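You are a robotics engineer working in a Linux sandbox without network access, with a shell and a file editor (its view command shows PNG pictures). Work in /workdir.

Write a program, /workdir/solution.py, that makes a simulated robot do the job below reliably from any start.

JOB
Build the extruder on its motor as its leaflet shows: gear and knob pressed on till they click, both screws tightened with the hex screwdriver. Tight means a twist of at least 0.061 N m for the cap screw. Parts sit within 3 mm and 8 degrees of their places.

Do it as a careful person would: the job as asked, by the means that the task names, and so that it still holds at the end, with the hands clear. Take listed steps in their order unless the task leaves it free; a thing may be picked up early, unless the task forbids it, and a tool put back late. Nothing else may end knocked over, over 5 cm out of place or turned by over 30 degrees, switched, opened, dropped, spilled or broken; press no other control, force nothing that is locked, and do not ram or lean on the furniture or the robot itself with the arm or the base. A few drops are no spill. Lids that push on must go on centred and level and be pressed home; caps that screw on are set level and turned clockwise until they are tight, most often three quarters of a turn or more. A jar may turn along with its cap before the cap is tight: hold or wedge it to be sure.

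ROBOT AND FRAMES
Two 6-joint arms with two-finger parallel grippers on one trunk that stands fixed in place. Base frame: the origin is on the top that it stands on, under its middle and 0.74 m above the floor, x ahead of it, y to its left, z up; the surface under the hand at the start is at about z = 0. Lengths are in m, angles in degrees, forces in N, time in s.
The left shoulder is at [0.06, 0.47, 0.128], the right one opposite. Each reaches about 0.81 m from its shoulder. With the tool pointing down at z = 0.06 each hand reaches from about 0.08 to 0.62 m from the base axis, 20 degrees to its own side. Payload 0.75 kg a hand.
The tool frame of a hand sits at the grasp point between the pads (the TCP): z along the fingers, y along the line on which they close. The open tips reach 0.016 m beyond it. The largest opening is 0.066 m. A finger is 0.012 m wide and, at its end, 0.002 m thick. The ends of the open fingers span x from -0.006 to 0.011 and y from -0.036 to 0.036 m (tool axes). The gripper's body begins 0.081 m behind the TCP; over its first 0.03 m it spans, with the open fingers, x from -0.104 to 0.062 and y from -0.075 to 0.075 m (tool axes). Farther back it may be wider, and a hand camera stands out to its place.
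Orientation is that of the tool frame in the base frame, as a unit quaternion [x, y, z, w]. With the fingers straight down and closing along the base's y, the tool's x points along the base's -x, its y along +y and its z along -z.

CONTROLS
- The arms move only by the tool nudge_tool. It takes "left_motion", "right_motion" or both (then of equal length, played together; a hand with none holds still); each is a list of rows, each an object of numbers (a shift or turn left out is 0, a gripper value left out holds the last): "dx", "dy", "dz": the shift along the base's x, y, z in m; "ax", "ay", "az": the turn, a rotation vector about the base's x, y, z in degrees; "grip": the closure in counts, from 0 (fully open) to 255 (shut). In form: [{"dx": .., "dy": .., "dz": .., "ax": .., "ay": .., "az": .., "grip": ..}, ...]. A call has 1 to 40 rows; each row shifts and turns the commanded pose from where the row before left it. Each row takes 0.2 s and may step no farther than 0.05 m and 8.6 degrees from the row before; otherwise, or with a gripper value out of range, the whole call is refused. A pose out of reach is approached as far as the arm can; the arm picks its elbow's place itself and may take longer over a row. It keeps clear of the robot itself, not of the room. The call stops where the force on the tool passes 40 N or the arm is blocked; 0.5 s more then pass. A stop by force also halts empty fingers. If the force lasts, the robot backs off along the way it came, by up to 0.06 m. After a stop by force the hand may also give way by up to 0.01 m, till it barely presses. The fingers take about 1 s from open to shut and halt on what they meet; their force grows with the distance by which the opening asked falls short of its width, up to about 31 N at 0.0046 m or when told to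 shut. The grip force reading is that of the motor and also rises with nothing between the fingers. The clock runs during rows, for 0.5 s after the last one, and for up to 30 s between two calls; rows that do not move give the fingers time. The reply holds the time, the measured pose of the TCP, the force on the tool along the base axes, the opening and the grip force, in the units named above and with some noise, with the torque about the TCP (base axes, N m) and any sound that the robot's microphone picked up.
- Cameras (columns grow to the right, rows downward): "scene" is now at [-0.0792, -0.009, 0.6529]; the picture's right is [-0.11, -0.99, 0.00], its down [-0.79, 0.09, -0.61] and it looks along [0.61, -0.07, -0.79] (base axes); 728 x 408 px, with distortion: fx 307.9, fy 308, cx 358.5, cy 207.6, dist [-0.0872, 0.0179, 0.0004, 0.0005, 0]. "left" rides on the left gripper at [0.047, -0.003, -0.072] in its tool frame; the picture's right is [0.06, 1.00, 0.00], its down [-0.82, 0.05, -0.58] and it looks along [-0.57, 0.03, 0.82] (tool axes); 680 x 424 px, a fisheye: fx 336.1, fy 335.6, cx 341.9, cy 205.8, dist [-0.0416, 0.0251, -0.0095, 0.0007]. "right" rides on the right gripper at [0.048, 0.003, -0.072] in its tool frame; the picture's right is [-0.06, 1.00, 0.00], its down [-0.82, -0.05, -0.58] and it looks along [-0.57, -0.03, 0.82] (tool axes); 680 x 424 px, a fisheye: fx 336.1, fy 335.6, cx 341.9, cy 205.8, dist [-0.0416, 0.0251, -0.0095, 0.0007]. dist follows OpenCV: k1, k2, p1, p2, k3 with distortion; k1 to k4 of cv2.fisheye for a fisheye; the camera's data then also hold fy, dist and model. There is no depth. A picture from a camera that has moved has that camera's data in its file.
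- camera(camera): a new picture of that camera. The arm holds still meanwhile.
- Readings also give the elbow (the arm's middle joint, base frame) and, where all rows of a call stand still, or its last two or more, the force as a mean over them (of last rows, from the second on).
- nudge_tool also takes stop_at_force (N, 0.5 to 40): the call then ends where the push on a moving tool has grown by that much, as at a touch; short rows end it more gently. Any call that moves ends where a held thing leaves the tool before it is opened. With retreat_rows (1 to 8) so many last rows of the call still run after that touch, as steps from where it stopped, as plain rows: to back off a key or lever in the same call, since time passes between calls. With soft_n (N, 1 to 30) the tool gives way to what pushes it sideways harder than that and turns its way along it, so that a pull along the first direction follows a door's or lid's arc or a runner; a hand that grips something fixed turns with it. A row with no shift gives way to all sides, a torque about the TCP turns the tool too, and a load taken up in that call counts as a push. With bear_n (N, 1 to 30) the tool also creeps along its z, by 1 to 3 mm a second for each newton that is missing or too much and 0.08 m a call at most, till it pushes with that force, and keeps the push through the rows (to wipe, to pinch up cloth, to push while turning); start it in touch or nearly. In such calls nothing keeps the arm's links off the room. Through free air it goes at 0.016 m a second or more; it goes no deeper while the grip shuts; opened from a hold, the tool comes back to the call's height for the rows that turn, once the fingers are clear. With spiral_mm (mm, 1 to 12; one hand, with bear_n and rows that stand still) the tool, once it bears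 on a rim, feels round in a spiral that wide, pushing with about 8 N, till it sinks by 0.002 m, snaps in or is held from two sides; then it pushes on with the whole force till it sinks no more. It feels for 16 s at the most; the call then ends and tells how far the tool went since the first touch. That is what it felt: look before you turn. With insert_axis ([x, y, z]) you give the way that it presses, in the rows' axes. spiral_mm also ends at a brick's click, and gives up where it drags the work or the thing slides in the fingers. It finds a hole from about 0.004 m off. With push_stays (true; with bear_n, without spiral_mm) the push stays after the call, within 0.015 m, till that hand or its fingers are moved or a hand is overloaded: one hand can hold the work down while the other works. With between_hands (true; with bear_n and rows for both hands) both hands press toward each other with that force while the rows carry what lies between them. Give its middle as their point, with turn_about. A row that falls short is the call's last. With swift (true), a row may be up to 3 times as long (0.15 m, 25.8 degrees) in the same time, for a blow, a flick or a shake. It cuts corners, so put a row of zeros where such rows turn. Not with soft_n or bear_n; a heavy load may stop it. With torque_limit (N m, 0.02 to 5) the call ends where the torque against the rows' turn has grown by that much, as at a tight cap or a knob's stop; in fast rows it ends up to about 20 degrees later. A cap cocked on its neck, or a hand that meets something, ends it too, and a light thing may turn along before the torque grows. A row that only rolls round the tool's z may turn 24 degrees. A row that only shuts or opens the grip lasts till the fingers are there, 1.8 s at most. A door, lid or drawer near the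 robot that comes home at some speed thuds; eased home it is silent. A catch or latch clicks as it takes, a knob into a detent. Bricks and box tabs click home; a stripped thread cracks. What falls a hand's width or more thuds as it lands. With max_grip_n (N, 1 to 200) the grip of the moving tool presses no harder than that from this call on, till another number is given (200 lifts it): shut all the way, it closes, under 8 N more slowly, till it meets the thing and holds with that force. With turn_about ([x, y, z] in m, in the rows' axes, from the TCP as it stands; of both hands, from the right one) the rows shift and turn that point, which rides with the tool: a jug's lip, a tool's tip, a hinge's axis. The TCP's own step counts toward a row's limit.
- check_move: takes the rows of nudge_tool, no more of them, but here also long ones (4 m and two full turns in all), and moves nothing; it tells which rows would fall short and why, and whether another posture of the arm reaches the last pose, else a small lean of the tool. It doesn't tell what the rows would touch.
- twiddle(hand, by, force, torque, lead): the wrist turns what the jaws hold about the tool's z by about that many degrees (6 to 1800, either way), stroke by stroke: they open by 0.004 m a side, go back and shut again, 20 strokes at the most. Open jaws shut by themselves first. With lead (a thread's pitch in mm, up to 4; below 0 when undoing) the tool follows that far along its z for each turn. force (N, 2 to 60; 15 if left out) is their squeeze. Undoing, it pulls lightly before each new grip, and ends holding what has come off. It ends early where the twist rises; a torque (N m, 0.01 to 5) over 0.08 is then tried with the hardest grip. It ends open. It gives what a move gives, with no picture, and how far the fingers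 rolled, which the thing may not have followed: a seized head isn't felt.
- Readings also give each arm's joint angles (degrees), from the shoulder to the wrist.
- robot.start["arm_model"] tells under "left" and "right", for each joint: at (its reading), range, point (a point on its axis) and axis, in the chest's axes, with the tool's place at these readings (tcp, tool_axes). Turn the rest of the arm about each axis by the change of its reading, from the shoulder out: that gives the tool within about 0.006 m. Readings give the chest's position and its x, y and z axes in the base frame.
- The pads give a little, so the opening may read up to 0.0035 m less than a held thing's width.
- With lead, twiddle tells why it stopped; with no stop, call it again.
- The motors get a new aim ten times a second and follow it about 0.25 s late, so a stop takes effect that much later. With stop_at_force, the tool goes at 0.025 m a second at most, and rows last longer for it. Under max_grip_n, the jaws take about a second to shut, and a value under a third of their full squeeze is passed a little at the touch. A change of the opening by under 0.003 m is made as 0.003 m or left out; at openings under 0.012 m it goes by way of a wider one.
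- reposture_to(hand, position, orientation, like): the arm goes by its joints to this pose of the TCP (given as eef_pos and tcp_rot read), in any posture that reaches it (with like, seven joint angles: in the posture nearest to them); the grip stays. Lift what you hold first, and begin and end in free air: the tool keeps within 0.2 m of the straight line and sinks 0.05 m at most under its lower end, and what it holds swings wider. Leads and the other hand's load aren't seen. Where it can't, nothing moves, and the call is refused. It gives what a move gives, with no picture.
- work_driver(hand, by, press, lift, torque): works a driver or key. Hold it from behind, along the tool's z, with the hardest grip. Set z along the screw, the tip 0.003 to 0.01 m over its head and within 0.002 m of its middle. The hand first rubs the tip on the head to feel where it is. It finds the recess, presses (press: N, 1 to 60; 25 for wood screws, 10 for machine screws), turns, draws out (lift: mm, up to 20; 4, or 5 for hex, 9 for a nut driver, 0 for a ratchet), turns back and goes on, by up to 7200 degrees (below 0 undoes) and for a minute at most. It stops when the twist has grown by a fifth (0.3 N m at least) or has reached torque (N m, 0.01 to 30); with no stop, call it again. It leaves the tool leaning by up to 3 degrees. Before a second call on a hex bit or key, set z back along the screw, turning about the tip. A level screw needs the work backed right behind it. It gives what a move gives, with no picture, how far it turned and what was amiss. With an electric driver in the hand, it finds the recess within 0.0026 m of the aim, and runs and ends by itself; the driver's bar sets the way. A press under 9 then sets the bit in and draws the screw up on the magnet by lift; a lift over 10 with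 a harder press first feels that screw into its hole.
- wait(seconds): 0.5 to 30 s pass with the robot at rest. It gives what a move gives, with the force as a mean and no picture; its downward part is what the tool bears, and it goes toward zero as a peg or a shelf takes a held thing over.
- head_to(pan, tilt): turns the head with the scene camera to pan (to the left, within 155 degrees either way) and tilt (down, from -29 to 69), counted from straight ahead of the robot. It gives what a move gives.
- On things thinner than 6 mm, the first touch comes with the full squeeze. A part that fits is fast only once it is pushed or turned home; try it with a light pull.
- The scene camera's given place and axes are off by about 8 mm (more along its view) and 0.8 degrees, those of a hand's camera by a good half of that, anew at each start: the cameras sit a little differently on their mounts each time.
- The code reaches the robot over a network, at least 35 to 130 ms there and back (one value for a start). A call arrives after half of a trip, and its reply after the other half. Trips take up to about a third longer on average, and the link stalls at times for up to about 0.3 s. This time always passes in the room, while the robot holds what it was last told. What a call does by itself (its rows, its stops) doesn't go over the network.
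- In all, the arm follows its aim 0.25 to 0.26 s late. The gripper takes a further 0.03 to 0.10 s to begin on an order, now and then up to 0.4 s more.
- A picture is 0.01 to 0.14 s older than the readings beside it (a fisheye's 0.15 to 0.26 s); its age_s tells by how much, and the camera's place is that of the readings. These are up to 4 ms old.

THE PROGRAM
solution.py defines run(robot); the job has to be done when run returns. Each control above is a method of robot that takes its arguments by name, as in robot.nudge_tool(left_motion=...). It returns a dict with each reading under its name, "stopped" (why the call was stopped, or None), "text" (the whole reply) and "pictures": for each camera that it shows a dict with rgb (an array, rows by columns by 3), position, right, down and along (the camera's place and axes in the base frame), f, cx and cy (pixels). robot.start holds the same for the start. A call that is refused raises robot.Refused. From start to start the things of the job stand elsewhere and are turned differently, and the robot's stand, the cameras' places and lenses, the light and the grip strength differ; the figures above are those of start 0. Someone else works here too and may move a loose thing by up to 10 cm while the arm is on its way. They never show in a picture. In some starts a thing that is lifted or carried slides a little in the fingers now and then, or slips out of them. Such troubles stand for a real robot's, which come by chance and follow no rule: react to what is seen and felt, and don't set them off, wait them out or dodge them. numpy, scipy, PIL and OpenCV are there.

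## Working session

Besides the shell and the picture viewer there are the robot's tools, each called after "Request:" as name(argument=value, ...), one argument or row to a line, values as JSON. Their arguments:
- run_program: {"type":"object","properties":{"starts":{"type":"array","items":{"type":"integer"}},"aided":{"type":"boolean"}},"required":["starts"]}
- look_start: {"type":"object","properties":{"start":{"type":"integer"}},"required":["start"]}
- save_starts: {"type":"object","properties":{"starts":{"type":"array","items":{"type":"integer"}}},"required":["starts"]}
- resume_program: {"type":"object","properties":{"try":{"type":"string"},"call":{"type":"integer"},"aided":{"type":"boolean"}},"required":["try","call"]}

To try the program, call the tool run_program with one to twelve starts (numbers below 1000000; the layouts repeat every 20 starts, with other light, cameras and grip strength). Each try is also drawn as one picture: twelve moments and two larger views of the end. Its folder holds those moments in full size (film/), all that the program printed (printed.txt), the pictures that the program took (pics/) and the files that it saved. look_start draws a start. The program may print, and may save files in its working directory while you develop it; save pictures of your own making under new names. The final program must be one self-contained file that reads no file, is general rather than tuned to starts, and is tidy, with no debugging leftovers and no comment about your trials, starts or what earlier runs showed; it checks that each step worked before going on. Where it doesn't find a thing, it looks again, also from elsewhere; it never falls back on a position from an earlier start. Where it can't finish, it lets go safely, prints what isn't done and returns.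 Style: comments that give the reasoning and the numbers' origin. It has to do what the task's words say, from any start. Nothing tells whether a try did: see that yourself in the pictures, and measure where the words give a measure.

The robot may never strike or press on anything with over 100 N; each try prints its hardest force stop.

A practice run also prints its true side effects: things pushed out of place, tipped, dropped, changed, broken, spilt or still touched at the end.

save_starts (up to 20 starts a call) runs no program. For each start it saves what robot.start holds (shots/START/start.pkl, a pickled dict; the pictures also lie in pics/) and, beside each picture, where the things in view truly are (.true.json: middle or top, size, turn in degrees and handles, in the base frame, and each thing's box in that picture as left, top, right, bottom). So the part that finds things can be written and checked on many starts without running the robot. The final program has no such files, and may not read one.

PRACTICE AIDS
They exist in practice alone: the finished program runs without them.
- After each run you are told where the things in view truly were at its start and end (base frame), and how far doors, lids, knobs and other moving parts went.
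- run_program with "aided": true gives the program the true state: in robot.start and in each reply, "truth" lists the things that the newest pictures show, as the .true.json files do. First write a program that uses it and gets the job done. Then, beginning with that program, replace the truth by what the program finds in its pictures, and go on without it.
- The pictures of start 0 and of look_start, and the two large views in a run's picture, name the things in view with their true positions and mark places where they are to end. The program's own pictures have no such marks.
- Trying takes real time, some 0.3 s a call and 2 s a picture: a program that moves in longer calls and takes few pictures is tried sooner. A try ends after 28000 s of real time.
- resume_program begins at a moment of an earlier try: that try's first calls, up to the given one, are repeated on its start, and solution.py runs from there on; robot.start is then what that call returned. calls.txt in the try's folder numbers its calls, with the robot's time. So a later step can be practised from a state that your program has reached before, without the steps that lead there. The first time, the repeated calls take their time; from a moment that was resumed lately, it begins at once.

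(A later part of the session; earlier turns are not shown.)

View /workdir/dev/a.png

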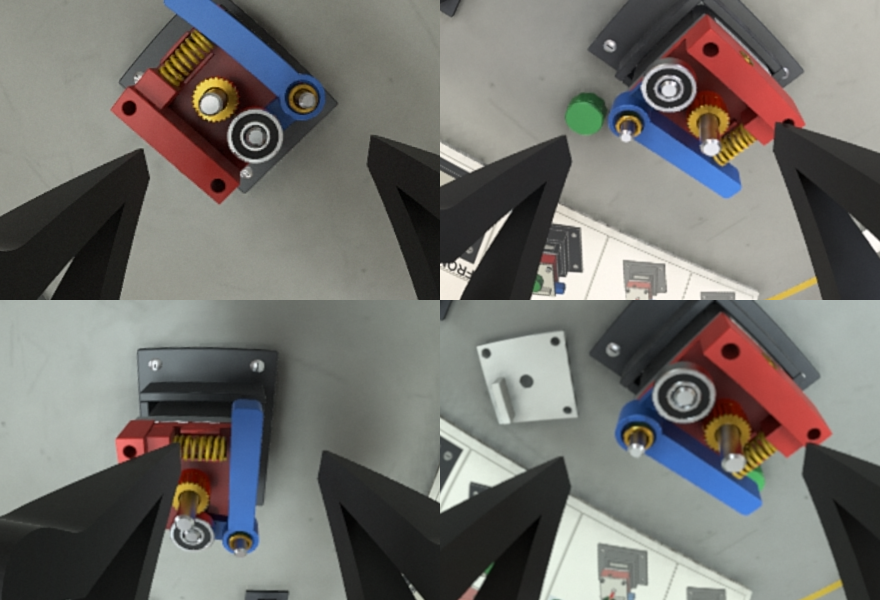

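```bash
cd /workdir; cat src/00_doc.py src/70_handle.py
```

```text
"""Builds the filament extruder on its motor as the leaflet shows: body, bush, lever, spring, gear
(pressed till it clicks), bearing, cover, two screws (tightened with the hex screwdriver) and knob
(pressed till it clicks).

The arms' readings are several millimetres and degrees off, while the parts fit within one. So
nothing is done by the readings alone: the head's picture only tells where to look, and the hands'
cameras then fit models of the things to their edges. One Kalman filter takes in all those fits, and
so learns where the things are, how the part lies in the fingers, and how the joints err. Each step
checks its result by sight, feel or sound, and is tried again from the state that it finds.
"""


# ---------------------------------------------------------------------------------------------
# Taking parts and putting them in
# ---------------------------------------------------------------------------------------------

# A way to hold a part: the fingertips' pose in the part's frame, how far they reach past the point
# that they pinch, the part's width there, and by what turn they come at it askew.
Hold = namedtuple('Hold', 'cost arm tips depth width skew', defaults=[(0, 0, 0)])
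SKEWS = ((0, 0, 0), (10, 0, 0), (-10, 0, 0), (0, 0, 22), (0, 0, -22))      # little enough for the squeeze to undo
FREE_SPOTS = list(product((170, 220, 270), range(-160, 161, 40)))      # near the middle, where both arms work well
# Where to try a part that sticks, across and along the closing line. Across it the camera can't well
# tell a part that lies aside from one that lies deeper in the fingers.
PROBES = ((0, 0), (0, 0), (0.8, 0), (-0.8, 0), (0, 0), (0, 0.7), (0, -0.7), (1.5, 0), (-1.5, 0), (0, 0))


def cheapest(options):
    return min(options, key=lambda option: option[0])


def hand_at(tips, width):
    """Points on the hand, and a margin for each: the fingertips are placed within a millimetre or two, the rest less well."""
    points = hand_points(min(width, OPEN))
    return moved(tips, points), 0.04 * length(points)


def holding(arm, pinch, flip, lean, skew=(0, 0, 0)):
    tips = pose(pinch.point, LINES[pinch.line]) @ hand_pose((0, 0, 0), flip, lean) @ pose(rotation=turn(skew)) @ pose((0, 0, pinch.depth))
    return Hold(0.0, arm, tips, pinch.depth, pinch.width, skew)


class Handler(Kit):
    def carrier(self, part):
        return next((arm for arm in self.arms if arm.load is part), None)

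    def jostle(self):
        """After a touch the seated parts may lie anywhere in their play, which is a millimetre at the most."""
        for part in self.things:
            if part.seated:
                part.fade(0.6, part.play)
                off = (part.local - part.seat)[:2, 3]
                part.local = upright(*np.clip(off, -1, 1) - off) @ part.local

    # Planning

    def awkward(self, arm, tips, width, but=(), rise=40.0, slack=0.0):
        """The cost of having the fingers there at that opening, and of coming down from so much higher."""
        cost = max(strain(arm.hand, raised(tips, z) @ inverse(TIPS)) for z in (0, rise))
        if cost == np.inf:
            return cost
        points, margins = hand_at(tips, width)
        gap, room = self.clearance(points, but, margins) + slack, self.room(points, margins)
        if gap < -0.5 or (points[:, 2] - margins).min() < 0.5:
            return np.inf
        # The head's picture tells only roughly what else is in the way, so that rules nothing out.
        return cost + 6 / (gap + 1) ** 2 + 40 / (max(room, 0) + 4) ** 2 + max(-room, 0) / 2 + (tilt_of(tips @ DOWN) / 28) ** 2

    def putting(self, part, hold):
        """The cost of putting the part in with this hold, and the pose that suits the hold best. Once the
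        part is in the hand, the fingers may brush past things."""
        return cheapest((self.awkward(hold.arm, raised(part.base.at @ goal, part.drop) @ hold.tips, hold.width + 3, [part],
                                      part.entry + 15, 0.7 * (hold.arm.load is part)), goal) for goal in part.goals())

    def holds(self, part):
        """The ways to hold the part, each with the cost of putting it in so. Putting asks for more
        precision than taking, and counts for more."""
        holds = []
        for arm, (rank, pinch), flip, lean in product(self.arms, enumerate(part.pinches), (0, 180)[:1 + (part.period == 360)], part.leans):
            hold = holding(arm, pinch, flip, lean)
            # Leant that way, the camera looks down the screw and its head hides its shank.
            blind = part.shape is SCREW and lean < 0
            holds.append(hold._replace(cost=1.7 * self.putting(part, hold)[0] + 0.7 * rank + 5 * blind))
        return sorted(holds, key=lambda hold: hold.cost)

    def grabs(self, part):
        """The ways to get hold of the part only to move it. Those from its top are best, as they let
        the hand set it down the right way up."""
        grabs = []
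        for pinch, flip, lean, skew in product((*part.pinches, *part.spare), (0, 180)[:1 + (part.period == 360)], range(-180, 180, 8), SKEWS):
            hold = holding(None, pinch, flip, lean, skew)
            if part.shape.distance(moved(hold.tips, both_sides(FINGER_POINTS[::3], min(pinch.width + 12, OPEN)))).min() > 0.5:
                cost = abs(tilt_of(hold.tips @ DOWN) - part.repose) / 7 + 3 * any(skew)
                grabs += [hold._replace(cost=cost, arm=arm) for arm in self.arms]
        return sorted(grabs, key=lambda hold: hold.cost)

    def taking(self, part, holds, at):
        """The best of these holds on the part if it lies at that pose. Fingers that would touch the
        table may take it a little higher up."""
        best = holds[0]._replace(cost=np.inf)
        for hold, turned in product(holds, part.turns()):
            tips = at @ turned @ hold.tips
            # The fingers point more down than up, and close along a nearly level line.
            if hold.cost < best.cost and tips[2, 2] < -0.2 and abs(tips[2, 1]) < 0.3:
                points, margins = hand_at(tips, hold.width + 12)
                lift = max(0.0, 0.6 - (points[:, 2] - margins).min())
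                cost = hold.cost + lift / 2 + self.awkward(hold.arm, raised(tips, lift), hold.width + 12, [part]) if lift < 5 else np.inf
                if cost < best.cost:
                    best = hold._replace(cost=cost, tips=inverse(at) @ raised(tips, lift))
        return best

    @staticmethod
    def present_hold(arm):
        return Hold(0.0, arm, inverse(arm.load.at) @ arm.tips.at, 0.0, arm.held)

    # Taking

    def fetch(self, part):
        """Finds the part and takes it in a hold that serves to put it in. If there is no good one where
        it lies, it is first moved to a better place on the table."""
        holds = self.holds(part)
        if holds[0].cost == np.inf:
            raise Setback(f'there is no room to put the {part.name} in')
        for count in range(5):
            self.find(part)
            direct = self.taking(part, holds, part.at)
            note('PLAN', part.name, direct.arm.hand, direct.cost, 'best put', holds[0].cost, 'lean', tilt_of(direct.tips @ DOWN), 'tilt', tilt_of(part.at))
            if direct.cost < (np.inf if count or part.parent else holds[0].cost + 7):
                return self.take(part, direct)
            grab = self.taking(part, self.grabs(part), part.at)
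            note('GRAB', grab.arm.hand, grab.cost, grab.skew, 'from top', tilt_of(grab.tips @ DOWN), 'tilt', tilt_of(part.at @ grab.tips @ DOWN))
            self.set_down(self.take(part, grab), holds, anyhow=count == 2)
        raise Setback(f'no hold serves for the {part.name}')

    def take(self, part, hold):
        """Comes down on the part in stages, looking again at each, and lifts it."""
        if hold.cost == np.inf:
            raise Setback(f'the fingers cannot get at the {part.name}')
        arm, sockets = hold.arm, [self.holder] * (part.parent is self.holder)
        goal = lambda height: raised(part.at @ hold.tips, height)
        top = moved(part.at, part.shape.corners)[:, 2].max() - goal(0)[2, 3] + 7
        self.travel(arm, arm.tips, goal(top + 25), alone=not self.carrier(part))
        arm.open_to(min(hold.width + 12, OPEN))
        for near in (False, True):
            if near:
                arm.move(arm.tips, goal(top + 3))
                arm.settle(arm.tips, goal(top), 1.0)
            if part not in self.observe(arm, sockets + [part]):
                raise Setback(f'the {part.name} is not where it was')
        if top > 28:
            arm.move(arm.tips, goal(15))
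        for gain in (0.7, 0.5, 0.5, 0.4):
            # A stroke's run-up goes up to 4 mm aside, so it is made clear of the part's top if that is near.
            miss = arm.stroke(arm.tips, goal(0), top if 15 < top <= 28 else 15)
            if np.all(np.abs(twist_of(inverse(goal(0)) @ arm.tips.at)[:3]) < (1.3, 1.6, 1.0)):
                break
            arm.lead = arm.lead + gain * miss
        self.observe(arm, [part])
        self.grasp(part, hold)
        arm.rise(25 + 0.75 * part.entry * bool(sockets) + 10 * (part is self.driver))
        self.observe(arm, [])
        note('held', twist_of(arm.grip.local), arm.width)
        return arm

    def grasp(self, part, hold):
        """Shuts the fingers, which stand round the part. A hand that held it before lets go."""
        arm, giver = hold.arm, self.carrier(part)
        pinch = pose((0, 0, -hold.depth))
        square = hold.tips @ pinch @ pose(rotation=turn(hold.skew).T)
        off = twist_of(inverse(part.at @ square) @ arm.tips.at @ pinch)
        arm.open_to(0)
        note('took', part.name, off, 'width', arm.width)
        # The pads give by up to 3.5 mm.
        if not -4 < arm.width - hold.width < 2:
            message = f'the fingers shut to {arm.width:.1f} mm on the {part.name}'
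            arm.open_to(min(max(arm.width, hold.width) + 12, OPEN))
            if not part.parent:
                # It has tumbled, or it is something else.
                part.upset, part.known = True, False
                self.inspected.append((moved(part.at, part.heart)[:2], None))
            raise Setback(message)
        if giver:
            giver.load = None
            giver.open_to(hold.width + 14)
        # The squeeze centres the part and sets it square to the pads.
        arm.grip.put(arm.tips, pinch, (0.6, 0.25, 0.5, 0.5, 1.2, 0.5))
        part.put(arm.grip, inverse(square @ twist(off * (1, 0, 1, 0, 1, 0))), np.zeros(6))
        arm.load, arm.held, arm.last_fit, part.seated = part, hold.width, None, False

    # Putting down

    def lower(self, arm, frame, level):
        """Goes straight down in short steps till the frame is at that level or meets something, which
        shows as lag and a growing push. Gives how far above the level it ended."""
        aimed, push = frame.at[2, 3], 0.0
        while frame.at[2, 3] > level + 0.6 and aimed > level - 3:
            step = min(3.2, max(aimed - level, 1.5))
            push, aimed = 0.8 * push + arm.sink(frame, step), aimed - step
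            if push > 4 and frame.at[2, 3] - aimed > 1.5 or frame.at[2, 3] - aimed > 6:
                break
        note('  lower', frame.at[2, 3] - level, 'lag', frame.at[2, 3] - aimed, 'push', push)
        return frame.at[2, 3] - level

    def let_go(self, arm, wider):
        top = moved(arm.load.at, arm.load.shape.corners)[:, 2].max()
        arm.load = None
        arm.open_to(min(arm.held + wider, OPEN))
        arm.rise(max(35, top + 15 - arm.tips.at[2, 3]))
        arm.open_to(OPEN)

    def set_down(self, arm, holds=(), anyhow=False):
        """Puts the part in the fingers on a free spot of the table, as nearly the right way up as the
        hand can turn it, and where these holds can take it again. Or anyhow, in any pose that it can
        reach, so that a move that leads nowhere isn't repeated for ever."""
        part, hold = arm.load, self.present_hold(arm)
        gaps = [min(self.clearance(points), self.room(points)) for points in np.array([[(*spot, 5.0)] for spot in FREE_SPOTS])]
        spots = [FREE_SPOTS[i] for i in np.argsort(-np.minimum(gaps, 50) + 0.05 * length(np.array(FREE_SPOTS) - (190, 0)))[:3]]
        # Tipped about this axis, the part lets the fingers point more steeply down.
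        axis, options = unit(np.cross(hold.tips[:3, 2], (0, 0, -1)) + 0.01 * hold.tips[:3, 1] * (1, 1, 0)), []
        tilts = (0, 25, 45, 65, 80 if part is self.cover else 90, 135, 180)      # at 90 the cover would stay standing on its edge
        for spot, yaw, tilt in product(spots, range(0, 360, 30), tilts):
            at = part.lying(spot, yaw, tilt * axis)
            # If the hand is in the way, the part has to fall the last bit.
            cost, fall = cheapest((self.awkward(arm, raised(at, fall) @ hold.tips, hold.width + 8, [part]) + fall / 2, fall) for fall in (0, 4, 9, 16, 30))
            options.append((cost + (100 * np.random.random() if anyhow else abs(tilt - part.repose) / 2.5), raised(at, fall), at))
        options = sorted(options, key=lambda option: option[0])[:24]
        cost, goal, at = cheapest((cost + (min(self.taking(part, holds, at).cost / 2, 12) if holds else 0), goal, at) for cost, goal, at in options)
        note('DOWN', cost, twist_of(at)[:3], 'tilt', tilt_of(at), 'fall', (goal - at)[2, 3], 'hand', tilt_of(goal @ hold.tips @ DOWN))
        self.travel(arm, part, raised(goal, 30))
        self.observe(arm, [])
        arm.move(part, raised(goal, 10))
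        self.lower(arm, part, goal[2, 3])
        self.let_go(arm, 8)
        part.put(None, at, np.zeros(6))
        part.upset = part.upset or tilt_of(at) > 1 or (goal - at)[2, 3] > 5

    def insert(self, arm):
        """Lines the part up just over its pin or hole and lowers it. Where it sticks it is raised a
        little, measured and lined up anew, and from the third time on a little to one side or another."""
        part = arm.load
        marks = [self.holder] if part is self.driver else self.marks()
        cost, goal = self.putting(part, self.present_hold(arm))
        if cost == np.inf:
            self.set_down(arm)
            raise Setback(f'the {part.name} has turned too far in the fingers')
        seat = lambda height: raised(part.base.at @ goal, height)
        high = max(part.entry + 15, (SHAFT + 8 - seat(0)[2, 3]) * (part is not self.driver))
        self.travel(arm, part, seat(high))
        arm.grip.loosen((0.3, 0.05, 0.3, 0.1, 0.7, 0.1))
        if marks[0] not in self.observe(arm, marks) and part.shape.radius > 30:
            # A broad part hides the motor, which is then seen past its side.
            arm.move(part, seat(high + 10))
            arm.move(part, min((pose(side * arm.tips.at[:3, 1]) @ seat(high + 10) for side in (60, -60)),
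                               key=lambda at: stretch(arm.hand, at @ inverse(part.at) @ arm.tips.at)))
            self.observe(arm, marks)
            arm.move(part, seat(high + 10))
        self.check_hold(arm, seat(0))
        arm.move(part, seat(part.entry + 8))
        arm.settle(part, seat(part.entry + 2.5), 1.0)
        hover = part.entry + 2.5
        for count, probe in enumerate(PROBES):
            self.observe(arm, marks)
            self.check_hold(arm, seat(0))
            note('grip', twist_of(arm.grip.local), 'doubt', np.sqrt(np.diag(self.world.doubt(part, part.base))))
            aside = upright(0, 0, 0, yaw_of(arm.tips.at @ DOWN))[:3, :2] @ probe
            arm.settle(part, pose(aside) @ seat(hover), 0.35 if part.shape is SCREW else 0.6, 8 if hover > part.entry else 5)
            left = self.slide_in(arm, seat)
            note('lowered', twist_of(inverse(seat(0)) @ part.at))
            self.jostle()
            if left < min(4.0, (part.entry - part.drop) / 3.5):
                break
            deep = part.drop + left < part.entry - 7 and count % 3 != 2 and part.shape is not SCREW
            hover = part.drop + left + 2.5 if deep else part.entry + 2.5
            arm.rise(seat(hover + 2)[2, 3] - part.at[2, 3], 4)
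            arm.grip.loosen((0.15, 0.03, 0.15, 0.1, 1.0 if part.shape is SCREW else 2.0, 0.1))
            arm.stroke(part, seat(hover), 5)
        else:
            if part is not self.driver:
                self.set_down(arm)      # to be taken afresh
            raise Setback(f'the {part.name} does not go in')
        self.let_go(arm, 3)
        self.check_seat(arm, part, raised(goal, part.proud), marks)

    def check_seat(self, first, part, goal, marks):
        """A seated part is measured within a millimetre of its place, though from some sides the edges
        round it mislead the fit. One that has stuck on the way is sought there, to be taken again."""
        for arm in chain([first], self.go_round(part)):
            part.put(part.base, goal, np.add(part.play, (0, 0, 0.85, 0, 0, 0)))
            part.seated = part is not self.driver
            seen = part in self.observe(arm, marks + [part])
            off = (part.local - goal)[:3, 3]
            note('placed', part.name, twist_of(inverse(goal) @ part.local), seen)
            if seen and length(off[:2]) < 1.3 and off[2] < 1.6:
                return
        part.put(part.base, raised(goal, part.entry / 3), (3, 3, part.entry / 3, 5, 5, 2 * part.play[5]))
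        part.seated = False
        raise Setback(f'the {part.name} is not in its place')

    def check_hold(self, arm, goal):
        """A part that has swung round in the fingers needs a new plan."""
        if length(twist_of(inverse(goal) @ arm.load.at)[3:]) > 9:
            raise Setback(f'the {arm.load.name} has turned in the fingers')

    def learn_height(self, part, height, spread):
        """Takes in that the part in the fingers is so high over the table."""
        at = inverse(self.motor.at) @ part.at
        at[2, 3], up = height, np.r_[at[2, :3], 0, 0, 0] / spread
        self.world.learn(part, self.motor, Fit(at, information=np.outer(up, up)), 0.0)

    def slide_in(self, arm, seat):
        """Lowers the part in the fingers. Gives how far above its drop height it stuck. A screw that
        misses its hole gives way in the fingers with hardly a push, so it is looked at on the way."""
        part = arm.load
        if part.shape is SCREW:
            left, view = self.lower(arm, part, seat(part.entry - 4)[2, 3]), self.look(arm)
            if not self.in_hole(view, seat(part.entry)[:3, 3]) or left > 2.2:
                # Its tip is on the cover, which settles how far it is from the camera.
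                arm.grip.loosen(SLIDE, np.r_[2 * arm.grip.at[2, :3], 0, 0, 0])
                self.learn_height(part, LID - 0.2, 0.15)
                self.measure(view, self.cover)
                self.measure_load(view, arm)
                note('  on cover at', twist_of(inverse(seat(0)) @ part.at), 'grip', twist_of(arm.grip.local))
                return part.entry - part.drop
        left = self.lower(arm, part, seat(part.drop)[2, 3])
        if part is self.driver and left < 4:
            # If it has missed its hole, it has pivoted and gone down beside the holder.
            arm.grip.loosen(SLIDE)
            if not self.observe(arm, []) or length((part.at - seat(0))[:2, 3]) > 6:
                return part.entry - part.drop
        return left

    @staticmethod
    def in_hole(view, mouth):
        """Whether a screw's dark shank hides the white cover just behind that hole, but not just before it."""
        front = 4.1 * unit((view.camera.at[:3, 3] - mouth) * (1, 1, 0))
        points = mouth + np.array([-front, front])[:, None] + np.outer((-0.25, 0, 0.25), np.cross(front, (0, 0, 1)))
        pixels = np.float32(view.project(moved(inverse(view.camera.at), points)))
        behind, before = cv2.remap(view.tint(), pixels, None, cv2.INTER_LINEAR)[..., 2].mean(1)
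        note('  in hole?', behind, before)
        return behind < -0.5 < before

    def install(self, part, prepare=None):
        if prepare and not self.carrier(part):
            prepare()
        self.insert(self.carrier(part) or self.fetch(part))
```

```bash
cd /workdir; cat src/80_build.py
```

```text
# ---------------------------------------------------------------------------------------------
# The job
# ---------------------------------------------------------------------------------------------

RECESS, PITCH, TRAVEL = 2.6, 0.68, 3.5      # how deep the bit sinks into a head, the thread's pitch, a screw's way down
# The wrist's stroke: five faces of the hexagon and its backlash, so that the bit fits again after turning back.
FIRST_ROLL, LAST_ROLL = -145.0, 163.0
TIGHT = 0.14      # N m: the 0.061 asked for, the wrist's friction of 0.02, and a margin for the reading's noise
PUSH = 8.0        # N, to keep the bit in the recess


def head_of(screw):
    return moved(screw.at, (0, 0, 35))


class Builder(Handler):
    # Pressing and lining up

    def reach_for(self, point, yaws, width, depth=0.0):
        """Brings the best suited hand over that point. Gives the arm and its fingertips' pose in the motor's frame."""
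        cost, arm, tips = cheapest((self.awkward(arm, raised(self.motor.at @ tips, 4), width) + (lean / 13) ** 2, arm, tips)
                                   for arm, yaw, lean in product(self.arms, yaws, (0, 12, -12, 24, -24))
                                   for tips in [hand_pose(point, yaw, lean) @ pose((0, 0, depth))])
        if cost == np.inf:
            # What seems to be in the way may have been measured wrongly.
            self.jostle()
            self.confirm(self.lever)
            raise Setback('neither hand can get at the motor')
        self.travel(arm, arm.tips, raised(self.motor.at @ tips, 45))
        return arm, tips

    def press(self, part):
        """Pushes on the part's top with the fingertips either side of the shaft, till it clicks."""
        arm, tips = self.reach_for((0, 0, part.seat[2, 3] + part.shape.corners[:, 2].max()), range(0, 360, 15), 11.5)
        for force in (22, 26, 30):
            arm.open_to(OPEN)
            self.observe(arm, self.marks() + [part])
            note('before press', twist_of(part.local))
            arm.open_to(11.5)
            arm.settle(arm.tips, raised(self.motor.at @ tips, 22), 0.8)
            arm.heard.clear()
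            self.lower(arm, arm.tips, (self.motor.at @ tips)[2, 3] + 1)
            arm.read(self.robot.nudge_tool(**{arm.hand + '_motion': [{}] * 8}, bear_n=force, insert_axis=[0, 0, -1]))
            note('pressed', force, twist_of(inverse(self.motor.at @ tips) @ arm.tips.at), arm.force, arm.heard)
            arm.back_off(45)
            self.jostle()
            if any(word in sound for sound in map(str, arm.heard) for word in ('snap', 'click')):
                part.put(part.base, part.seat, part.play)
                return
        raise Setback(f'the {part.name} does not click')

    def squeeze(self, parts, point, yaw, width, good, turned=0.0):
        """Shuts the fingers on the parts, centred on where they belong or so far turned from there, till they are seen to lie well."""
        arm, tips = self.reach_for(point, (yaw, yaw + 180), width + 30, 5)
        arm.open_to(min(width + 30, OPEN))
        for count in range(4):
            seen = self.observe(arm, self.marks())
            note('squeeze?', [twist_of(p.local)[[0, 1, 5]] for p in parts], [p.name for p in seen])
            if count and good():
                return
            arm.move(arm.tips, raised(self.motor.at @ tips, 20))
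            arm.settle(arm.tips, raised(self.motor.at @ tips, 17), 1.0)
            arm.move(arm.tips, self.motor.at @ tips, 4)
            arm.settle(arm.tips, self.motor.at @ tips, 0.45, 5)
            arm.open_to(width - 2.5)
            note('squeezed', arm.width, twist_of(inverse(self.motor.at @ tips) @ arm.tips.at))
            arm.open_to(min(width + 30, OPEN))
            arm.rise(45)
            for part in parts:
                part.put(part.base, part.seat @ upright(0, 0, 0, turned), part.play)
        raise Setback(f'the {parts[-1].name} does not stay straight')

    def straighten_lever(self, within=2.2):
        """The open fingers get round the lever's end only within some 12 degrees of where they are to bring
        it, so a wider swing is undone in stages."""
        askew = lambda: yaw_of(inverse(self.lever.seat) @ self.lever.local)
        while abs(askew()) > within:
            left = askew() - np.clip(askew(), -8, 8)
            end = moved(self.lever.seat @ upright(0, 0, 0, left), (0, 59, 10))
            self.squeeze([self.lever], end, 90 + left, 11.9, lambda: abs(askew() - left) < within, left)

    def square_up(self):
        """Body and cover are equally wide, so one squeeze across both lines up their screw holes, which
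        are 0.75 mm wider all round than the screws. Once a screw is in, it keeps them so."""
        holes, parts = np.array([(-HOLE, HOLE, 0), (-HOLE, -HOLE, 0)]), [self.body, self.cover]
        if not self.screws[0].seated or self.screws[1].parent is not self.holder:
            self.squeeze(parts, (-14, 0, WALL - 3), 0, 58.8, lambda: max(length((moved(part.local, holes) - holes)[:, :2]).max() for part in parts) < 0.8)

    # The screwdriver

    @staticmethod
    def axial(arm, height):
        """A hold across the driver's handle that has its shank on the wrist's axis."""
        return Hold(0.0, arm, hand_pose((0, 0, height), 90, 0) @ arm.tips.local, TIPS[2, 3], 23.7)

    def sideways(self, arm):
        """Holds low on the handle, with the camera on top, which leave the rest to a hand from above."""
        return [holding(arm, self.driver.pinches[0], 0, lean) for lean in self.driver.leans]

    def working(self, hold, screw):
        """The cost of working on the screw with this hold, and the driver's pose on it."""
        away = screw.at[:3, 3] - SHOULDERS[hold.arm.hand]
        at = upright(*head_of(screw), np.degrees(np.arctan2(away[1], away[0])) - yaw_of(hold.tips @ DOWN))
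        return strain(hold.arm.hand, at @ hold.tips @ inverse(TIPS)), at

    def hand_over(self, side, upper):
        """Passes the driver between these two holds, low over a free spot. The hand at the side comes
        first and stands still; the upper one does the lining up, and leaves first."""
        driver, down = self.driver, upper.arm.load is not None
        beside = cKDTree(moved(side.tips, hand_points(side.width + 14)))
        gap = lambda tips: min(beside.query(moved(raised(tips, z), hand_points(upper.width + 14)))[0].min() for z in (0, 10, 20))
        options = []
        for tips in [upper.tips] if down else sorted((turned @ upper.tips for turned in driver.turns()), key=gap)[-2:]:
            for spot, height, yaw in product(FREE_SPOTS, (20, 60, 100), range(0, 360, 20)):
                at = upright(*spot, height, yaw)
                # Each wrist keeps to its own side of the driver.
                if -(at @ side.tips)[1, 2] * np.sign(SHOULDERS[side.arm.hand][1]) > 0.5:
                    options.append((strain(side.arm.hand, at @ side.tips @ inverse(TIPS)) + strain(upper.arm.hand, at @ tips @ inverse(TIPS)), at, tips))
        cost, at, tips = cheapest((self.awkward(side.arm, at @ side.tips, OPEN, [driver]) + self.awkward(upper.arm, at @ tips, OPEN, [driver], 80), at, tips)
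                                  for _, at, tips in sorted(options, key=lambda option: option[0])[:200])
        if cost == np.inf:
            raise Setback('there is no room to pass the driver from hand to hand')
        note('MEET', cost, gap(tips), twist_of(at), yaw_of(at @ side.tips @ DOWN), yaw_of(at @ tips @ DOWN))
        self.travel(side.arm, side.arm.tips, at @ side.tips)
        side.arm.tool.loosen((1.5, 1.5, 1.5, 2, 2, 2))      # the arm wasn't measured in postures like this one
        if down:
            goal = lambda height: raised(side.arm.tips.at @ inverse(side.tips), height)
            side.arm.open_to(OPEN)
            self.travel(upper.arm, driver, goal(SIDE + 25), alone=False)
            for height in (45, 0, 0):
                self.observe(upper.arm, [])
                upper.arm.move(driver, goal(height + 5))
                upper.arm.settle(driver, goal(height), 1.2)
                if driver not in self.observe(side.arm, [driver]) and height == 0:
                    raise Setback('the driver is not between the fingers')
            self.grasp(driver, side)
            upper.arm.rise(70)
        else:
            self.observe(side.arm, [])
            self.take(driver, upper._replace(tips=tips))
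            upper.arm.rise(SIDE)
            upper.arm.grip.loosen((0, 0, 3, 0, 0, 0))      # from above, the handle's height is hard to judge
        self.park(upper.arm)

    def tip(self, arm):
        """The driver's tip in the frame of the tool, about whose z the wrist turns it."""
        return (inverse(arm.tool.at) @ self.driver.at)[:3, 3]

    def off_axis(self, arm):
        return length(self.tip(arm)[:2])

    def held_well(self, arm, within):
        """Whether the tip is so near the wrist's axis, and 12 mm of the pads are still on the handle's flats."""
        return self.off_axis(arm) < within and (inverse(self.driver.at) @ arm.tips.at)[2, 3] < 123

    def wield(self, screw):
        """Gets the driver straight into a hand that can work on the screw. If that hand can't reach
        the holder, the other one hands it over."""
        driver, arm = self.driver, self.carrier(self.driver)
        if arm and self.held_well(arm, 3) and self.working(self.present_hold(arm), screw)[0] < np.inf:
            return arm
        self.stow()
        self.find(driver)
        holds = [self.axial(arm, DEEP) for arm in self.arms]
        direct = self.taking(driver, [hold._replace(cost=self.working(hold, screw)[0]) for hold in holds], driver.at)
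        note('WIELD', direct.cost, direct.arm.hand)
        if direct.cost < np.inf:
            return self.take(driver, direct)
        cost, upper = cheapest((self.working(hold, screw)[0], hold) for hold in (self.axial(arm, SHALLOW) for arm in self.arms))
        if cost == np.inf:
            raise Unfinished('the screw is out of reach for the driver')
        helper = next(arm for arm in self.arms if arm is not upper.arm)
        self.take(driver, self.taking(driver, self.sideways(helper), driver.at))
        self.hand_over(self.present_hold(helper), upper)
        return upper.arm

    def stow(self):
        """Stands the driver in its holder again."""
        arm = self.carrier(self.driver)
        if not arm and self.driver.parent is not self.holder:
            arm = self.fetch(self.driver)
        if arm and self.putting(self.driver, self.present_hold(arm))[0] == np.inf:
            helper = next(other for other in self.arms if other is not arm)
            side = self.taking(self.driver, self.sideways(helper), self.holder.at @ self.driver.seat)
            self.hand_over(side, self.present_hold(arm))
            arm = helper
        if arm:
            self.insert(arm)

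    def tighten(self, screw):
        """Drives the screw stroke by stroke: the wrist turns back with the bit clear of the head, sets it
        in and turns it as far as it can. So the bit can be lined up by sight for each stroke."""
        arm, aim, misses = self.wield(screw), np.zeros(3), 0
        self.travel(arm, self.driver, raised(self.working(self.present_hold(arm), screw)[1], 30))
        self.watch_driver(arm, screw)
        datum = self.touch_cover(arm, screw)
        for _ in range(40):
            arm.poise(self.tip(arm), head_of(screw), (15, 11, 8))
            view = self.watch_driver(arm, screw)
            if abs(self.reckoned(arm) - datum - self.driver.at[2, 3]) > 3.5:
                raise Setback('the driver is not at the height that it was felt to be')
            self.learn_height(self.driver, self.reckoned(arm) - datum, 0.2)
            self.sight_tip(view, arm, screw)
            # After a miss the next tries spread out evenly round the aim, like a sunflower's seeds.
            self.land(arm, head_of(screw) + aim + turn((0, 0, 137.5 * misses))[0] * 0.6 * np.sqrt(misses))
            found, tight = self.drive(arm, screw)
            misses, aim = (misses + 1, aim) if found is None else (0, aim + 0.4 * (found - aim) * (1, 1, 0))
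            note('stroke', _, 'miss', misses, 'axis', self.off_axis(arm), 'aim', aim[:2], 'z', screw.local[2, 3] - THREAD)
            arm.poise(self.tip(arm) * (0, 0, 1), head_of(screw), (3, 8, 15))
            if tight:
                return arm.rise(25)
            if misses in (4, 8):
                datum = self.touch_cover(arm, screw)
            elif misses == 12:
                self.stow()      # to be taken afresh
                raise Setback('the bit does not find the recess')
            else:
                self.turn_back(arm)
        raise Setback('the screw does not get tight')

    def watch_driver(self, arm, screw):
        """Measures driver and screw, and gives the picture. The driver pivots between the pads under
        a newton or two at its tip."""
        arm.grip.loosen((0.2, 0.03, 0.2, 0.1, 1.0, 0.1))
        view = self.look(arm)
        if self.driver not in self.observe(arm, self.marks() + [screw], view) or not self.held_well(arm, 5):
            arm.rise(30)
            self.stow()
            raise Setback('the driver has shifted too far in the fingers')
        return view

    def sight_tip(self, view, arm, screw):
        """The handle's edges tell little of how the driver has pivoted. Its bright tip does, where the
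        dark head is right behind it: the tip's rim lies where the brightness falls most."""
        at = inverse(view.camera.at) @ self.driver.at
        sight, shifts = unit(inverse(at)[:3, 3]), np.arange(-3, 3.05, 0.1)
        out = unit(sight * (1, 1, 0))
        rim = np.array([turn((0, 0, angle)) @ out for angle in range(-50, 51, 25)])
        inside, outside = (view.colours(view.project(moved(at, np.outer(shifts, out)[:, None] + radius * rim))).mean((1, 2)) for radius in (1.1, 2.7))
        best = np.argmax(inside - outside)
        astray = length(np.cross(moved(inverse(self.driver.at), head_of(screw)), sight))
        note('  tip', shifts[best], inside[best] / outside[best], 'astray', astray, 'hover', self.bit_from(screw)[2])
        if inside[best] > 1.4 * outside[best] and astray < 3.4:
            across = np.r_[unit(out - (out @ sight) * sight), 0, 0, 0] / 0.15
            arm.grip.loosen((0, 0, 0, 0, 1.0, 0))
            self.world.learn(self.driver, view.camera, Fit(at @ pose(shifts[best] * out), information=np.outer(across, across)), 0.0)

    @staticmethod
    def reckoned(arm):
        """The bit's height, but for a constant. The joints tell it far better than the camera, which
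        looks down along the driver."""
        return tool_at(arm.hand, arm.joints)[2, 3] + arm.slid

    @staticmethod
    def turn_back(arm):
        arm.anchor()
        arm.roll(FIRST_ROLL - arm.command[5])

    def land(self, arm, point):
        """Sets the bit on the point and leans on it. The joints come to rest some 0.7 mm astray by chance,
        so it may take a few tries."""
        for count in range(8):
            miss = arm.poise(self.tip(arm), point, (7, 7, 4, 2, 0))
            if length((self.driver.at[:3, 3] - point)[:2]) < 0.6 + 0.1 * count:
                break
            arm.lead = arm.lead + 0.25 * miss
        note('  landed', count + 1, self.driver.at[:3, 3] - point, 'lead', arm.lead)
        arm.poise(self.tip(arm), point - (0, 0, RECESS), (0, 0), PUSH)

    def touch_cover(self, arm, screw):
        """Sets the bit on the cover beside the screw. Gives by how much its height is reckoned too high."""
        spot = moved(self.motor.at, (-HOLE, 0.5 * screw.seat[1, 3], LID))
        arm.poise(self.tip(arm), spot, (30,))
        self.turn_back(arm)
        self.watch_driver(arm, screw)
        arm.poise(self.tip(arm), spot, (25, 19, 13))
        self.land(arm, spot)
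        arm.rest(0.5)
        datum = self.reckoned(arm) - LID
        note('  touched', self.driver.at[:3, 3] - spot, arm.force)
        arm.grip.loosen((0, 0, 3, 0, 0, 0))
        self.learn_height(self.driver, LID, 0.2)
        arm.poise(self.tip(arm), spot, (3, 12, 24))
        return datum

    def bit_from(self, screw):
        return self.driver.at[:3, 3] - head_of(screw)

    def feel_for_recess(self, arm, screw):
        """Turns the bit on the head, by a face of the hexagon and a half at the most, till it has dropped
        in. If it drops much deeper than the recess is, it has gone over the head's edge."""
        for _ in range(6):
            off = self.bit_from(screw)
            note('  feel', off, arm.torque, arm.force[2])
            if length(off[:2]) > 3.2 or off[2] < -RECESS - 1.8:
                return False
            if off[2] < -0.55 * RECESS:
                return True
            arm.roll(18, 9.1, torque_limit=0.08)
        return False

    def drive(self, arm, screw):
        """One stroke, from the bit's landing on the head to the end of the wrist's range. Gives where
        the bit dropped in, or None if it didn't, and whether the screw is tight."""
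        start, found, tight = arm.joints[5], np.zeros(3), False
        try:
            if not self.feel_for_recess(arm, screw):
                return None, False
            start, found = arm.joints[5], self.bit_from(screw)
            # With the wrist's axis over the screw, a driver that has turned between the pads comes straight again.
            arm.poise(self.tip(arm) * (0, 0, 1), head_of(screw) - (0, 0, RECESS), push=PUSH)
            arm.roll(LAST_ROLL - arm.command[5], 12, torque_limit=0.06)
        except Setback as stop:
            if 'torque' not in str(stop):
                raise
            # The twist grows by 0.0065 N m a degree once the head is down.
            while not tight and arm.command[5] < LAST_ROLL:
                arm.roll(5, 2.6)
                tight = arm.torque > TIGHT - 0.03 and arm.mean_torque() > TIGHT
                note('  twist', arm.joints[5], arm.torque, tight, self.bit_from(screw))
            # It would hold the bit fast in the recess.
            arm.roll(-4)
        # How far down the screw is now, by the bit's height and by how far it was turned.
        felt, counted = THREAD - screw.local[2, 3] + np.array([-self.bit_from(screw)[2] - RECESS, PITCH * (arm.joints[5] - start) / 360])
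        note('  sunk', felt, counted)
        screw.put(self.motor, raised(screw.seat, -np.clip((felt + counted) / 2, 0, TRAVEL + 0.5)), (0.15, 0.15, 0.4, 0.2, 0.2, 0))
        if tight and max(felt, counted) < TRAVEL / 2:
            raise Setback('the screw binds before its head is down')
        return found, tight

    # The whole

    def steps(self):
        """In the leaflet's order. What goes in after the lever only fits if the lever lies straight."""
        put = lambda part, prepare=None: (f'put in the {part.name}', partial(self.install, part, prepare))
        press = lambda part: (f'press the {part.name} on', partial(self.press, part))
        straight = self.straighten_lever
        return [('find the motor', self.survey), put(self.body), put(self.bush), put(self.lever), put(self.spring, straight),
                put(self.gear, straight), press(self.gear), put(self.bearing, straight), put(self.cover, straight),
                *(put(screw, self.square_up) for screw in self.screws),
                *(('tighten a screw', partial(self.tighten, screw)) for screw in self.screws),
                ('put the driver back', self.stow), put(self.knob), press(self.knob), ('straighten the lever', partial(straight, 4.5))]

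    def recover(self):
        """Gets the hands up and clear, the higher one first."""
        for arm in sorted(self.arms, key=lambda arm: -arm.chain.at[2, 3]):
            if arm.tips.at[2, 3] < 240:
                arm.rise(60)

    def attempt(self, name, step):
        for count in range(12):
            try:
                if count:
                    self.recover()
                return step()
            except (Setback, self.robot.Refused) as setback:
                print(f'Trying again to {name}: {setback}')
                note('SETBACK', name, setback)
        raise Unfinished(f'could not {name}')

    def withdraw(self):
        """Puts down what the hands hold, and parks them."""
        for arm in self.arms:
            for step in [self.stow] * (arm.load is self.driver) + [partial(self.set_down, arm)]:
                with suppress(Unfinished):
                    self.attempt('let go', lambda: arm.load and step())
        for arm in self.arms:
            with suppress(Unfinished):
                self.attempt('park', partial(self.park, arm))


def run(robot):
    builder = Builder(robot)
    steps = builder.steps()
    try:
        while steps:
            builder.attempt(*steps[0])
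            steps.pop(0)
        print('The extruder is built.')
    except Unfinished as reason:
        print(f'Giving up: {reason}. Not done: {", ".join(name for name, _ in steps)}.')
    builder.withdraw()
```

```bash
cd /workdir; sed -n '445,496p' runs/046_start829/calls.txt | awk '{printf "%s %.1f %s; ", $1, $2-p, $4; p=$2}'; echo; cat src/50_servo.py
```

```text
445 692.1 nudge_tool; 446 1.1 wait; 447 0.0 camera; 448 2.2 nudge_tool; 449 2.0 nudge_tool; 450 1.2 nudge_tool; 451 1.1 nudge_tool; 452 1.2 nudge_tool; 453 1.2 nudge_tool; 454 1.2 nudge_tool; 455 0.9 nudge_tool; 456 1.8 nudge_tool; 457 1.5 nudge_tool; 458 1.2 nudge_tool; 459 1.1 wait; 460 0.0 camera; 461 6.6 nudge_tool; 462 0.8 nudge_tool; 463 1.0 wait; 464 0.1 camera; 465 1.5 nudge_tool; 466 2.0 nudge_tool; 467 2.0 nudge_tool; 468 1.8 nudge_tool; 469 1.8 nudge_tool; 470 1.7 nudge_tool; 471 1.8 nudge_tool; 472 1.8 nudge_tool; 473 1.1 nudge_tool; 474 1.5 wait; 475 2.0 nudge_tool; 476 0.8 nudge_tool; 477 0.8 nudge_tool; 478 1.1 wait; 479 0.0 camera; 480 2.1 nudge_tool; 481 1.9 nudge_tool; 482 2.0 nudge_tool; 483 2.0 nudge_tool; 484 2.0 nudge_tool; 485 1.8 nudge_tool; 486 1.9 nudge_tool; 487 1.7 nudge_tool; 488 1.8 nudge_tool; 489 1.2 nudge_tool; 490 1.8 nudge_tool; 491 1.8 nudge_tool; 492 1.1 wait; 493 0.0 camera; 494 4.1 nudge_tool; 495 3.4 nudge_tool; 496 0.8 nudge_tool; 


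# ---------------------------------------------------------------------------------------------
# Moving an arm
# ---------------------------------------------------------------------------------------------

WOBBLE = (0.35, 0.35, 0.35, 0.12, 0.12, 0.12)      # what the joint errors leave unexplained, anew in each posture
SLACK = np.array([0.11, 0.65, 0.5, 0.2, 0.23, 0.22])      # by friction a joint stays this far behind its command
RUN_UP = np.array([0.35, 1.0, 0.5, 0.45, 0.5, 0.6])      # enough to break each joint loose
OPEN = 66.0


class Arm:
    """One arm. Goals are true poses of a frame that rides on the hand; the joints are commanded
    past their goals by what friction holds them back, which is learnt as they move."""

    def __init__(self, robot, world, hand):
        self.robot, self.hand, self.heard = robot, hand, []
        # What it holds, how wide that is, how it last fitted a picture, and how far it has slid along its z.
        self.load, self.held, self.last_fit, self.slid = None, 0.0, None, 0.0
        self.chain = Chain(world, hand)
        self.tool = Frame(world, self.chain, np.eye(4), WOBBLE)
        self.read(robot.start)
        self.mount = inverse(self.chain.at) @ View(robot.start['pictures'][hand]).told
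        self.camera, self.tips = (Frame(world, self.tool, at, np.zeros(6)) for at in (self.mount, TIPS))
        self.grip = Frame(world, self.tips, np.eye(4), np.zeros(6))
        self.command = joints_for(hand, raised(self.chain.at, 6.5))      # at rest the tool hangs this far below it
        self.lead, self.way, self.moves = np.zeros(6), np.zeros(6), 2

    def forget(self):
        """Goes back to what the robot tells of itself, with the errors that it owns to."""
        self.chain.put(None, np.zeros(7), (1.0, 0.7, 0.7, 2.0, 2.0, 2.5, 0.2))
        self.camera.put(self.tool, self.mount, (4, 4, 7, 0.4, 0.4, 0.4))
        self.tips.put(self.tool, TIPS, (1.2, 0.6, 1.2, 0.4, 0.4, 0.4))

    def read(self, reply):
        told = {key[len(self.hand) + 1:]: value for key, value in reply.items() if key.startswith(self.hand + '_')}
        self.joints = joints_for(self.hand, pose(1000 * np.array(told['eef_pos']), Rotation.from_quat(told['tcp_rot']).as_matrix()))
        self.width, self.force = 1000 * told['width'], np.array(told.get('mean force', told['wrist_force']))
        self.torque = told['moment'][2]
        kept = np.exp(-max(0.0, np.abs(self.joints - self.chain.joints).max() - 0.2) / 6)
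        self.tool.local = twist(kept * twist_of(self.tool.local))
        self.tool.fade(kept, WOBBLE)
        self.chain.joints = self.joints
        if reply.get('heard'):
            self.heard.append(reply['heard'])
        return reply

    def check_load(self):
        if self.load and self.width < 1.5:
            lost, self.load = self.load, None
            lost.forget()
            lost.upset = True
            raise Setback(f'the {lost.name} slipped out of the fingers')

    def divided(self, start, end, turning):
        """Joint commands from the start on to the end, each within a row's limits of the one before."""
        step = twist_of(inverse(tool_at(self.hand, start)) @ tool_at(self.hand, end))
        count = int(max(length(step[:3]) / 45, length(step[3:]) / turning, np.abs(end - start).max() / turning)) + 1
        stops = np.linspace(start, end, count + 1)
        return [end] if count == 1 else [joints for a, b in zip(stops, stops[1:]) for joints in self.divided(a, b, turning)]

    def send(self, commands, turning=7.5, **limits):
        """Runs through these joint commands."""
        commands = [joints for a, b in zip([self.command] + commands, commands) for joints in self.divided(a, b, turning)]
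        for first in range(0, len(commands), 40):
            poses = [tool_at(self.hand, joints) for joints in [self.command] + commands[first:first + 40]]
            steps = [np.r_[(b - a)[:3, 3] / 1000, turn_of(b[:3, :3] @ a[:3, :3].T)] for a, b in zip(poses, poses[1:])]
            rows = [dict(zip(('dx', 'dy', 'dz', 'ax', 'ay', 'az'), step.tolist())) for step in steps]
            reply = self.read(self.robot.nudge_tool(**{self.hand + '_motion': rows}, **limits))
            if reply['stopped']:
                # A stop makes the measured pose the commanded one.
                self.command, self.moves = self.joints, 1
                self.rest(1.0)
                raise Setback(reply['stopped'])
            self.command = commands[first:first + 40][-1]
        self.check_load()

    def roll(self, angle, turning=23.0, **limits):
        """Turns the wrist alone, by so much a row."""
        self.send([self.command + (0, 0, 0, 0, 0, angle)], turning, **limits)

    def anchor(self):
        """Makes the robot's command the one that is kept here. Only then does a roll leave the other joints still."""
        at = tool_at(self.hand, self.command)
        with suppress(self.robot.Refused):      # then the other joints move a little, which the next picture shows
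            self.read(self.robot.reposture_to(hand=self.hand, position=(at[:3, 3] / 1000).tolist(), like=np.insert(self.joints, 2, 0).tolist(),
                                              orientation=Rotation.from_matrix(at[:3, :3]).as_quat().tolist()))

    def rest(self, seconds):
        self.read(self.robot.wait(seconds=seconds))
        self.check_load()

    def mean_torque(self):
        """The twist about the vertical; one reading of it scatters by 0.02 N m."""
        return np.mean([self.read(self.robot.wait(seconds=0.5))[self.hand + '_moment'][2] for _ in range(4)])

    def aim(self, joints, way):
        """The command that brings the joints to these readings, moving that way."""
        return joints - droop(self.hand, joints) + self.lead + way * SLACK

    def follow(self, goals):
        commands = []
        for last, goal in zip([self.joints] + goals, goals):
            self.way = np.where(np.abs(goal - last) > 0.02, np.sign(goal - last), self.way)
            commands.append(self.aim(goal, self.way))
        self.send(commands)

    def joints_at(self, frame, goal):
        """The joint readings that put the frame there; a goal too far out is met with a lean."""
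        joints = joints_for(self.hand, drawn_in(self.hand, goal @ inverse(frame.at) @ self.chain.at, STRETCH + 4))
        return np.clip(joints - self.chain.errors(joints), LOWEST - 4, HIGHEST + 4)

    def line(self, frame, start, goal, step):
        """Joint readings along a straight line, slower at its ends."""
        gap = twist_of(inverse(start) @ goal)
        return [self.joints_at(frame, between(start, goal, s)) for s in eased(max(length(gap[:3]) / step, length(gap[3:]) / 5))]

    def move(self, frame, goal, step=10.0):
        self.follow(self.line(frame, frame.at, goal, step))

    def rise(self, height, step=10.0):
        self.move(self.tips, raised(self.tips.at, height), step)

    def stroke(self, frame, goal, height):
        """Backs off by that height and comes down on the goal, every joint with a run-up from a
        fixed side, so that friction takes much the same toll each time. Gives what the joints miss."""
        end, above = (self.joints_at(frame, raised(goal, z)) for z in (0, height))
        way = np.where(end - above > -0.1, 1.0, -1.0)
        back = above - way * np.maximum(RUN_UP - np.abs(end - above), 0)
        clear = self.joints_at(frame, raised(frame.at, max(0.0, goal[2, 3] + 0.6 * height - frame.at[2, 3])))
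        commands = [self.aim(clear, np.sign(clear - self.joints) * (np.abs(clear - self.joints) > 0.1))]
        commands += [self.aim(back, -way)] * 2
        commands += [self.aim(above + (end - above) * s, way) for s in np.linspace(0.1, 1, int(height / 3.5) + 2)]
        self.way = way
        self.send(commands)
        return end - self.joints

    def settle(self, frame, goal, within, height=8.0):
        """Strokes till the frame rests that near the goal sideways. Each stroke lands some 0.5 mm
        astray by chance, so the misses are averaged and the demand is eased little by little."""
        for count in range(30):
            miss = self.stroke(frame, goal, height)
            off = (frame.at - goal)[:3, 3]
            if length(off[:2]) < within + 0.025 * count and abs(off[2]) < 1.2 + 0.02 * count:
                break
            self.lead = self.lead + miss * max(0.2, 0.9 if length(off) > 2.5 else 0.7 / (1 + count))
        note('  settled', count + 1, off)

    def sink(self, frame, depth):
        """Carries the last stroke on downwards. Gives how much the push from below grew."""
        before, start = self.force[2], self.joints_at(frame, frame.at)
        rows = int(depth / 3) + 2
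        self.send([self.command + self.joints_at(frame, raised(frame.at, -depth * (i + 1) / rows)) - start for i in range(rows)])
        return self.force[2] - before

    def poise(self, tip, point, lifts=(0,), push=0.0):
        """Stands the tool upright with the tip, given in its frame, at these heights over the point in
        turn, or pushing on it. While the wrist rolls, the other joints creep to where command and load
        balance, so only the shoulder is commanded past its friction. It is level with the work and
        lifts the tip straight up. Gives what the other joints miss."""
        level = turn((0, 0, yaw_of(self.tool.at @ DOWN))) @ DOWN[:3, :3]
        joints = self.joints_at(self.tool, pose(point - level @ tip, level))
        command, reach = joints - droop(self.hand, joints, push) + self.lead, length((point - SHOULDERS[self.hand])[:2])
        command[5] = self.command[5]
        self.send([command - np.eye(6)[1] * (np.degrees(lift / reach) + (0.55 if lift >= lifts[0] > 0 else -0.55)) for lift in lifts])
        self.way = np.zeros(6)
        return (joints - self.joints) * (1, 0, 1, 1, 1, 0)

    def recall(self):
        """After a free move, corrects the idea of the robot's command, which no reading tells."""
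        self.command = self.command + (self.aim(self.joints, self.way) - self.command) / self.moves
        self.moves = min(self.moves + 1, 5)

    def back_off(self, height):
        """Goes straight up after a call that left the command in an unknown place."""
        start, rows = self.joints, int(height / 6) + 1
        self.read(self.robot.nudge_tool(**{self.hand + '_motion': [{'dz': height / rows / 1000}] * rows}))
        self.way, self.moves = np.sign(self.joints - start) * (np.abs(self.joints - start) > 0.3), 1
        self.recall()

    def open_to(self, width):
        counts = int(np.clip(round(255 * (1 - width / OPEN)), 0, 255))
        self.read(self.robot.nudge_tool(**{self.hand + '_motion': [{'grip': counts}]}))

    def picture(self):
        self.rest(0.5)      # a picture is a quarter of a second old
        return View(self.robot.camera(camera=self.hand)['pictures'][self.hand], self.camera)

    def mask_fingers(self, view):
        outline = [FAR_END + 1.5 * (FAR - FAR_END), FAR_END, NEAR_END, OUTER_END, OUTER_END + 1.35 * (OUTER - OUTER_END)]
        path = np.concatenate([np.linspace(a, b, 8) for a, b in zip(outline, outline[1:])])
        hidden = np.zeros_like(view.free)
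        for side, points in zip((1, -1), both_sides(path, self.width)):
            pixels = view.project(moved(inverse(self.camera.at) @ self.tips.at, points))
            beyond = [(view.centre[0] + side * 999, pixels[-1, 1]), (view.centre[0] + side * 999, 999), (pixels[0, 0], 999)]
            cv2.fillPoly(hidden, [np.round(np.r_[pixels, beyond]).astype(np.int32)], 1)
        view.free[cv2.dilate(hidden, np.ones((7, 7), np.uint8)) > 0] = 0


def eased(rows):
    """Shares of a way of about so many rows, with a gentle start and end."""
    if rows < 1:
        return [1.0]
    count = int(rows) + 2
    speeds = np.minimum(np.minimum(np.arange(count) + 1, count - np.arange(count)), 2.5)
    return np.cumsum(speeds) / speeds.sum()
```

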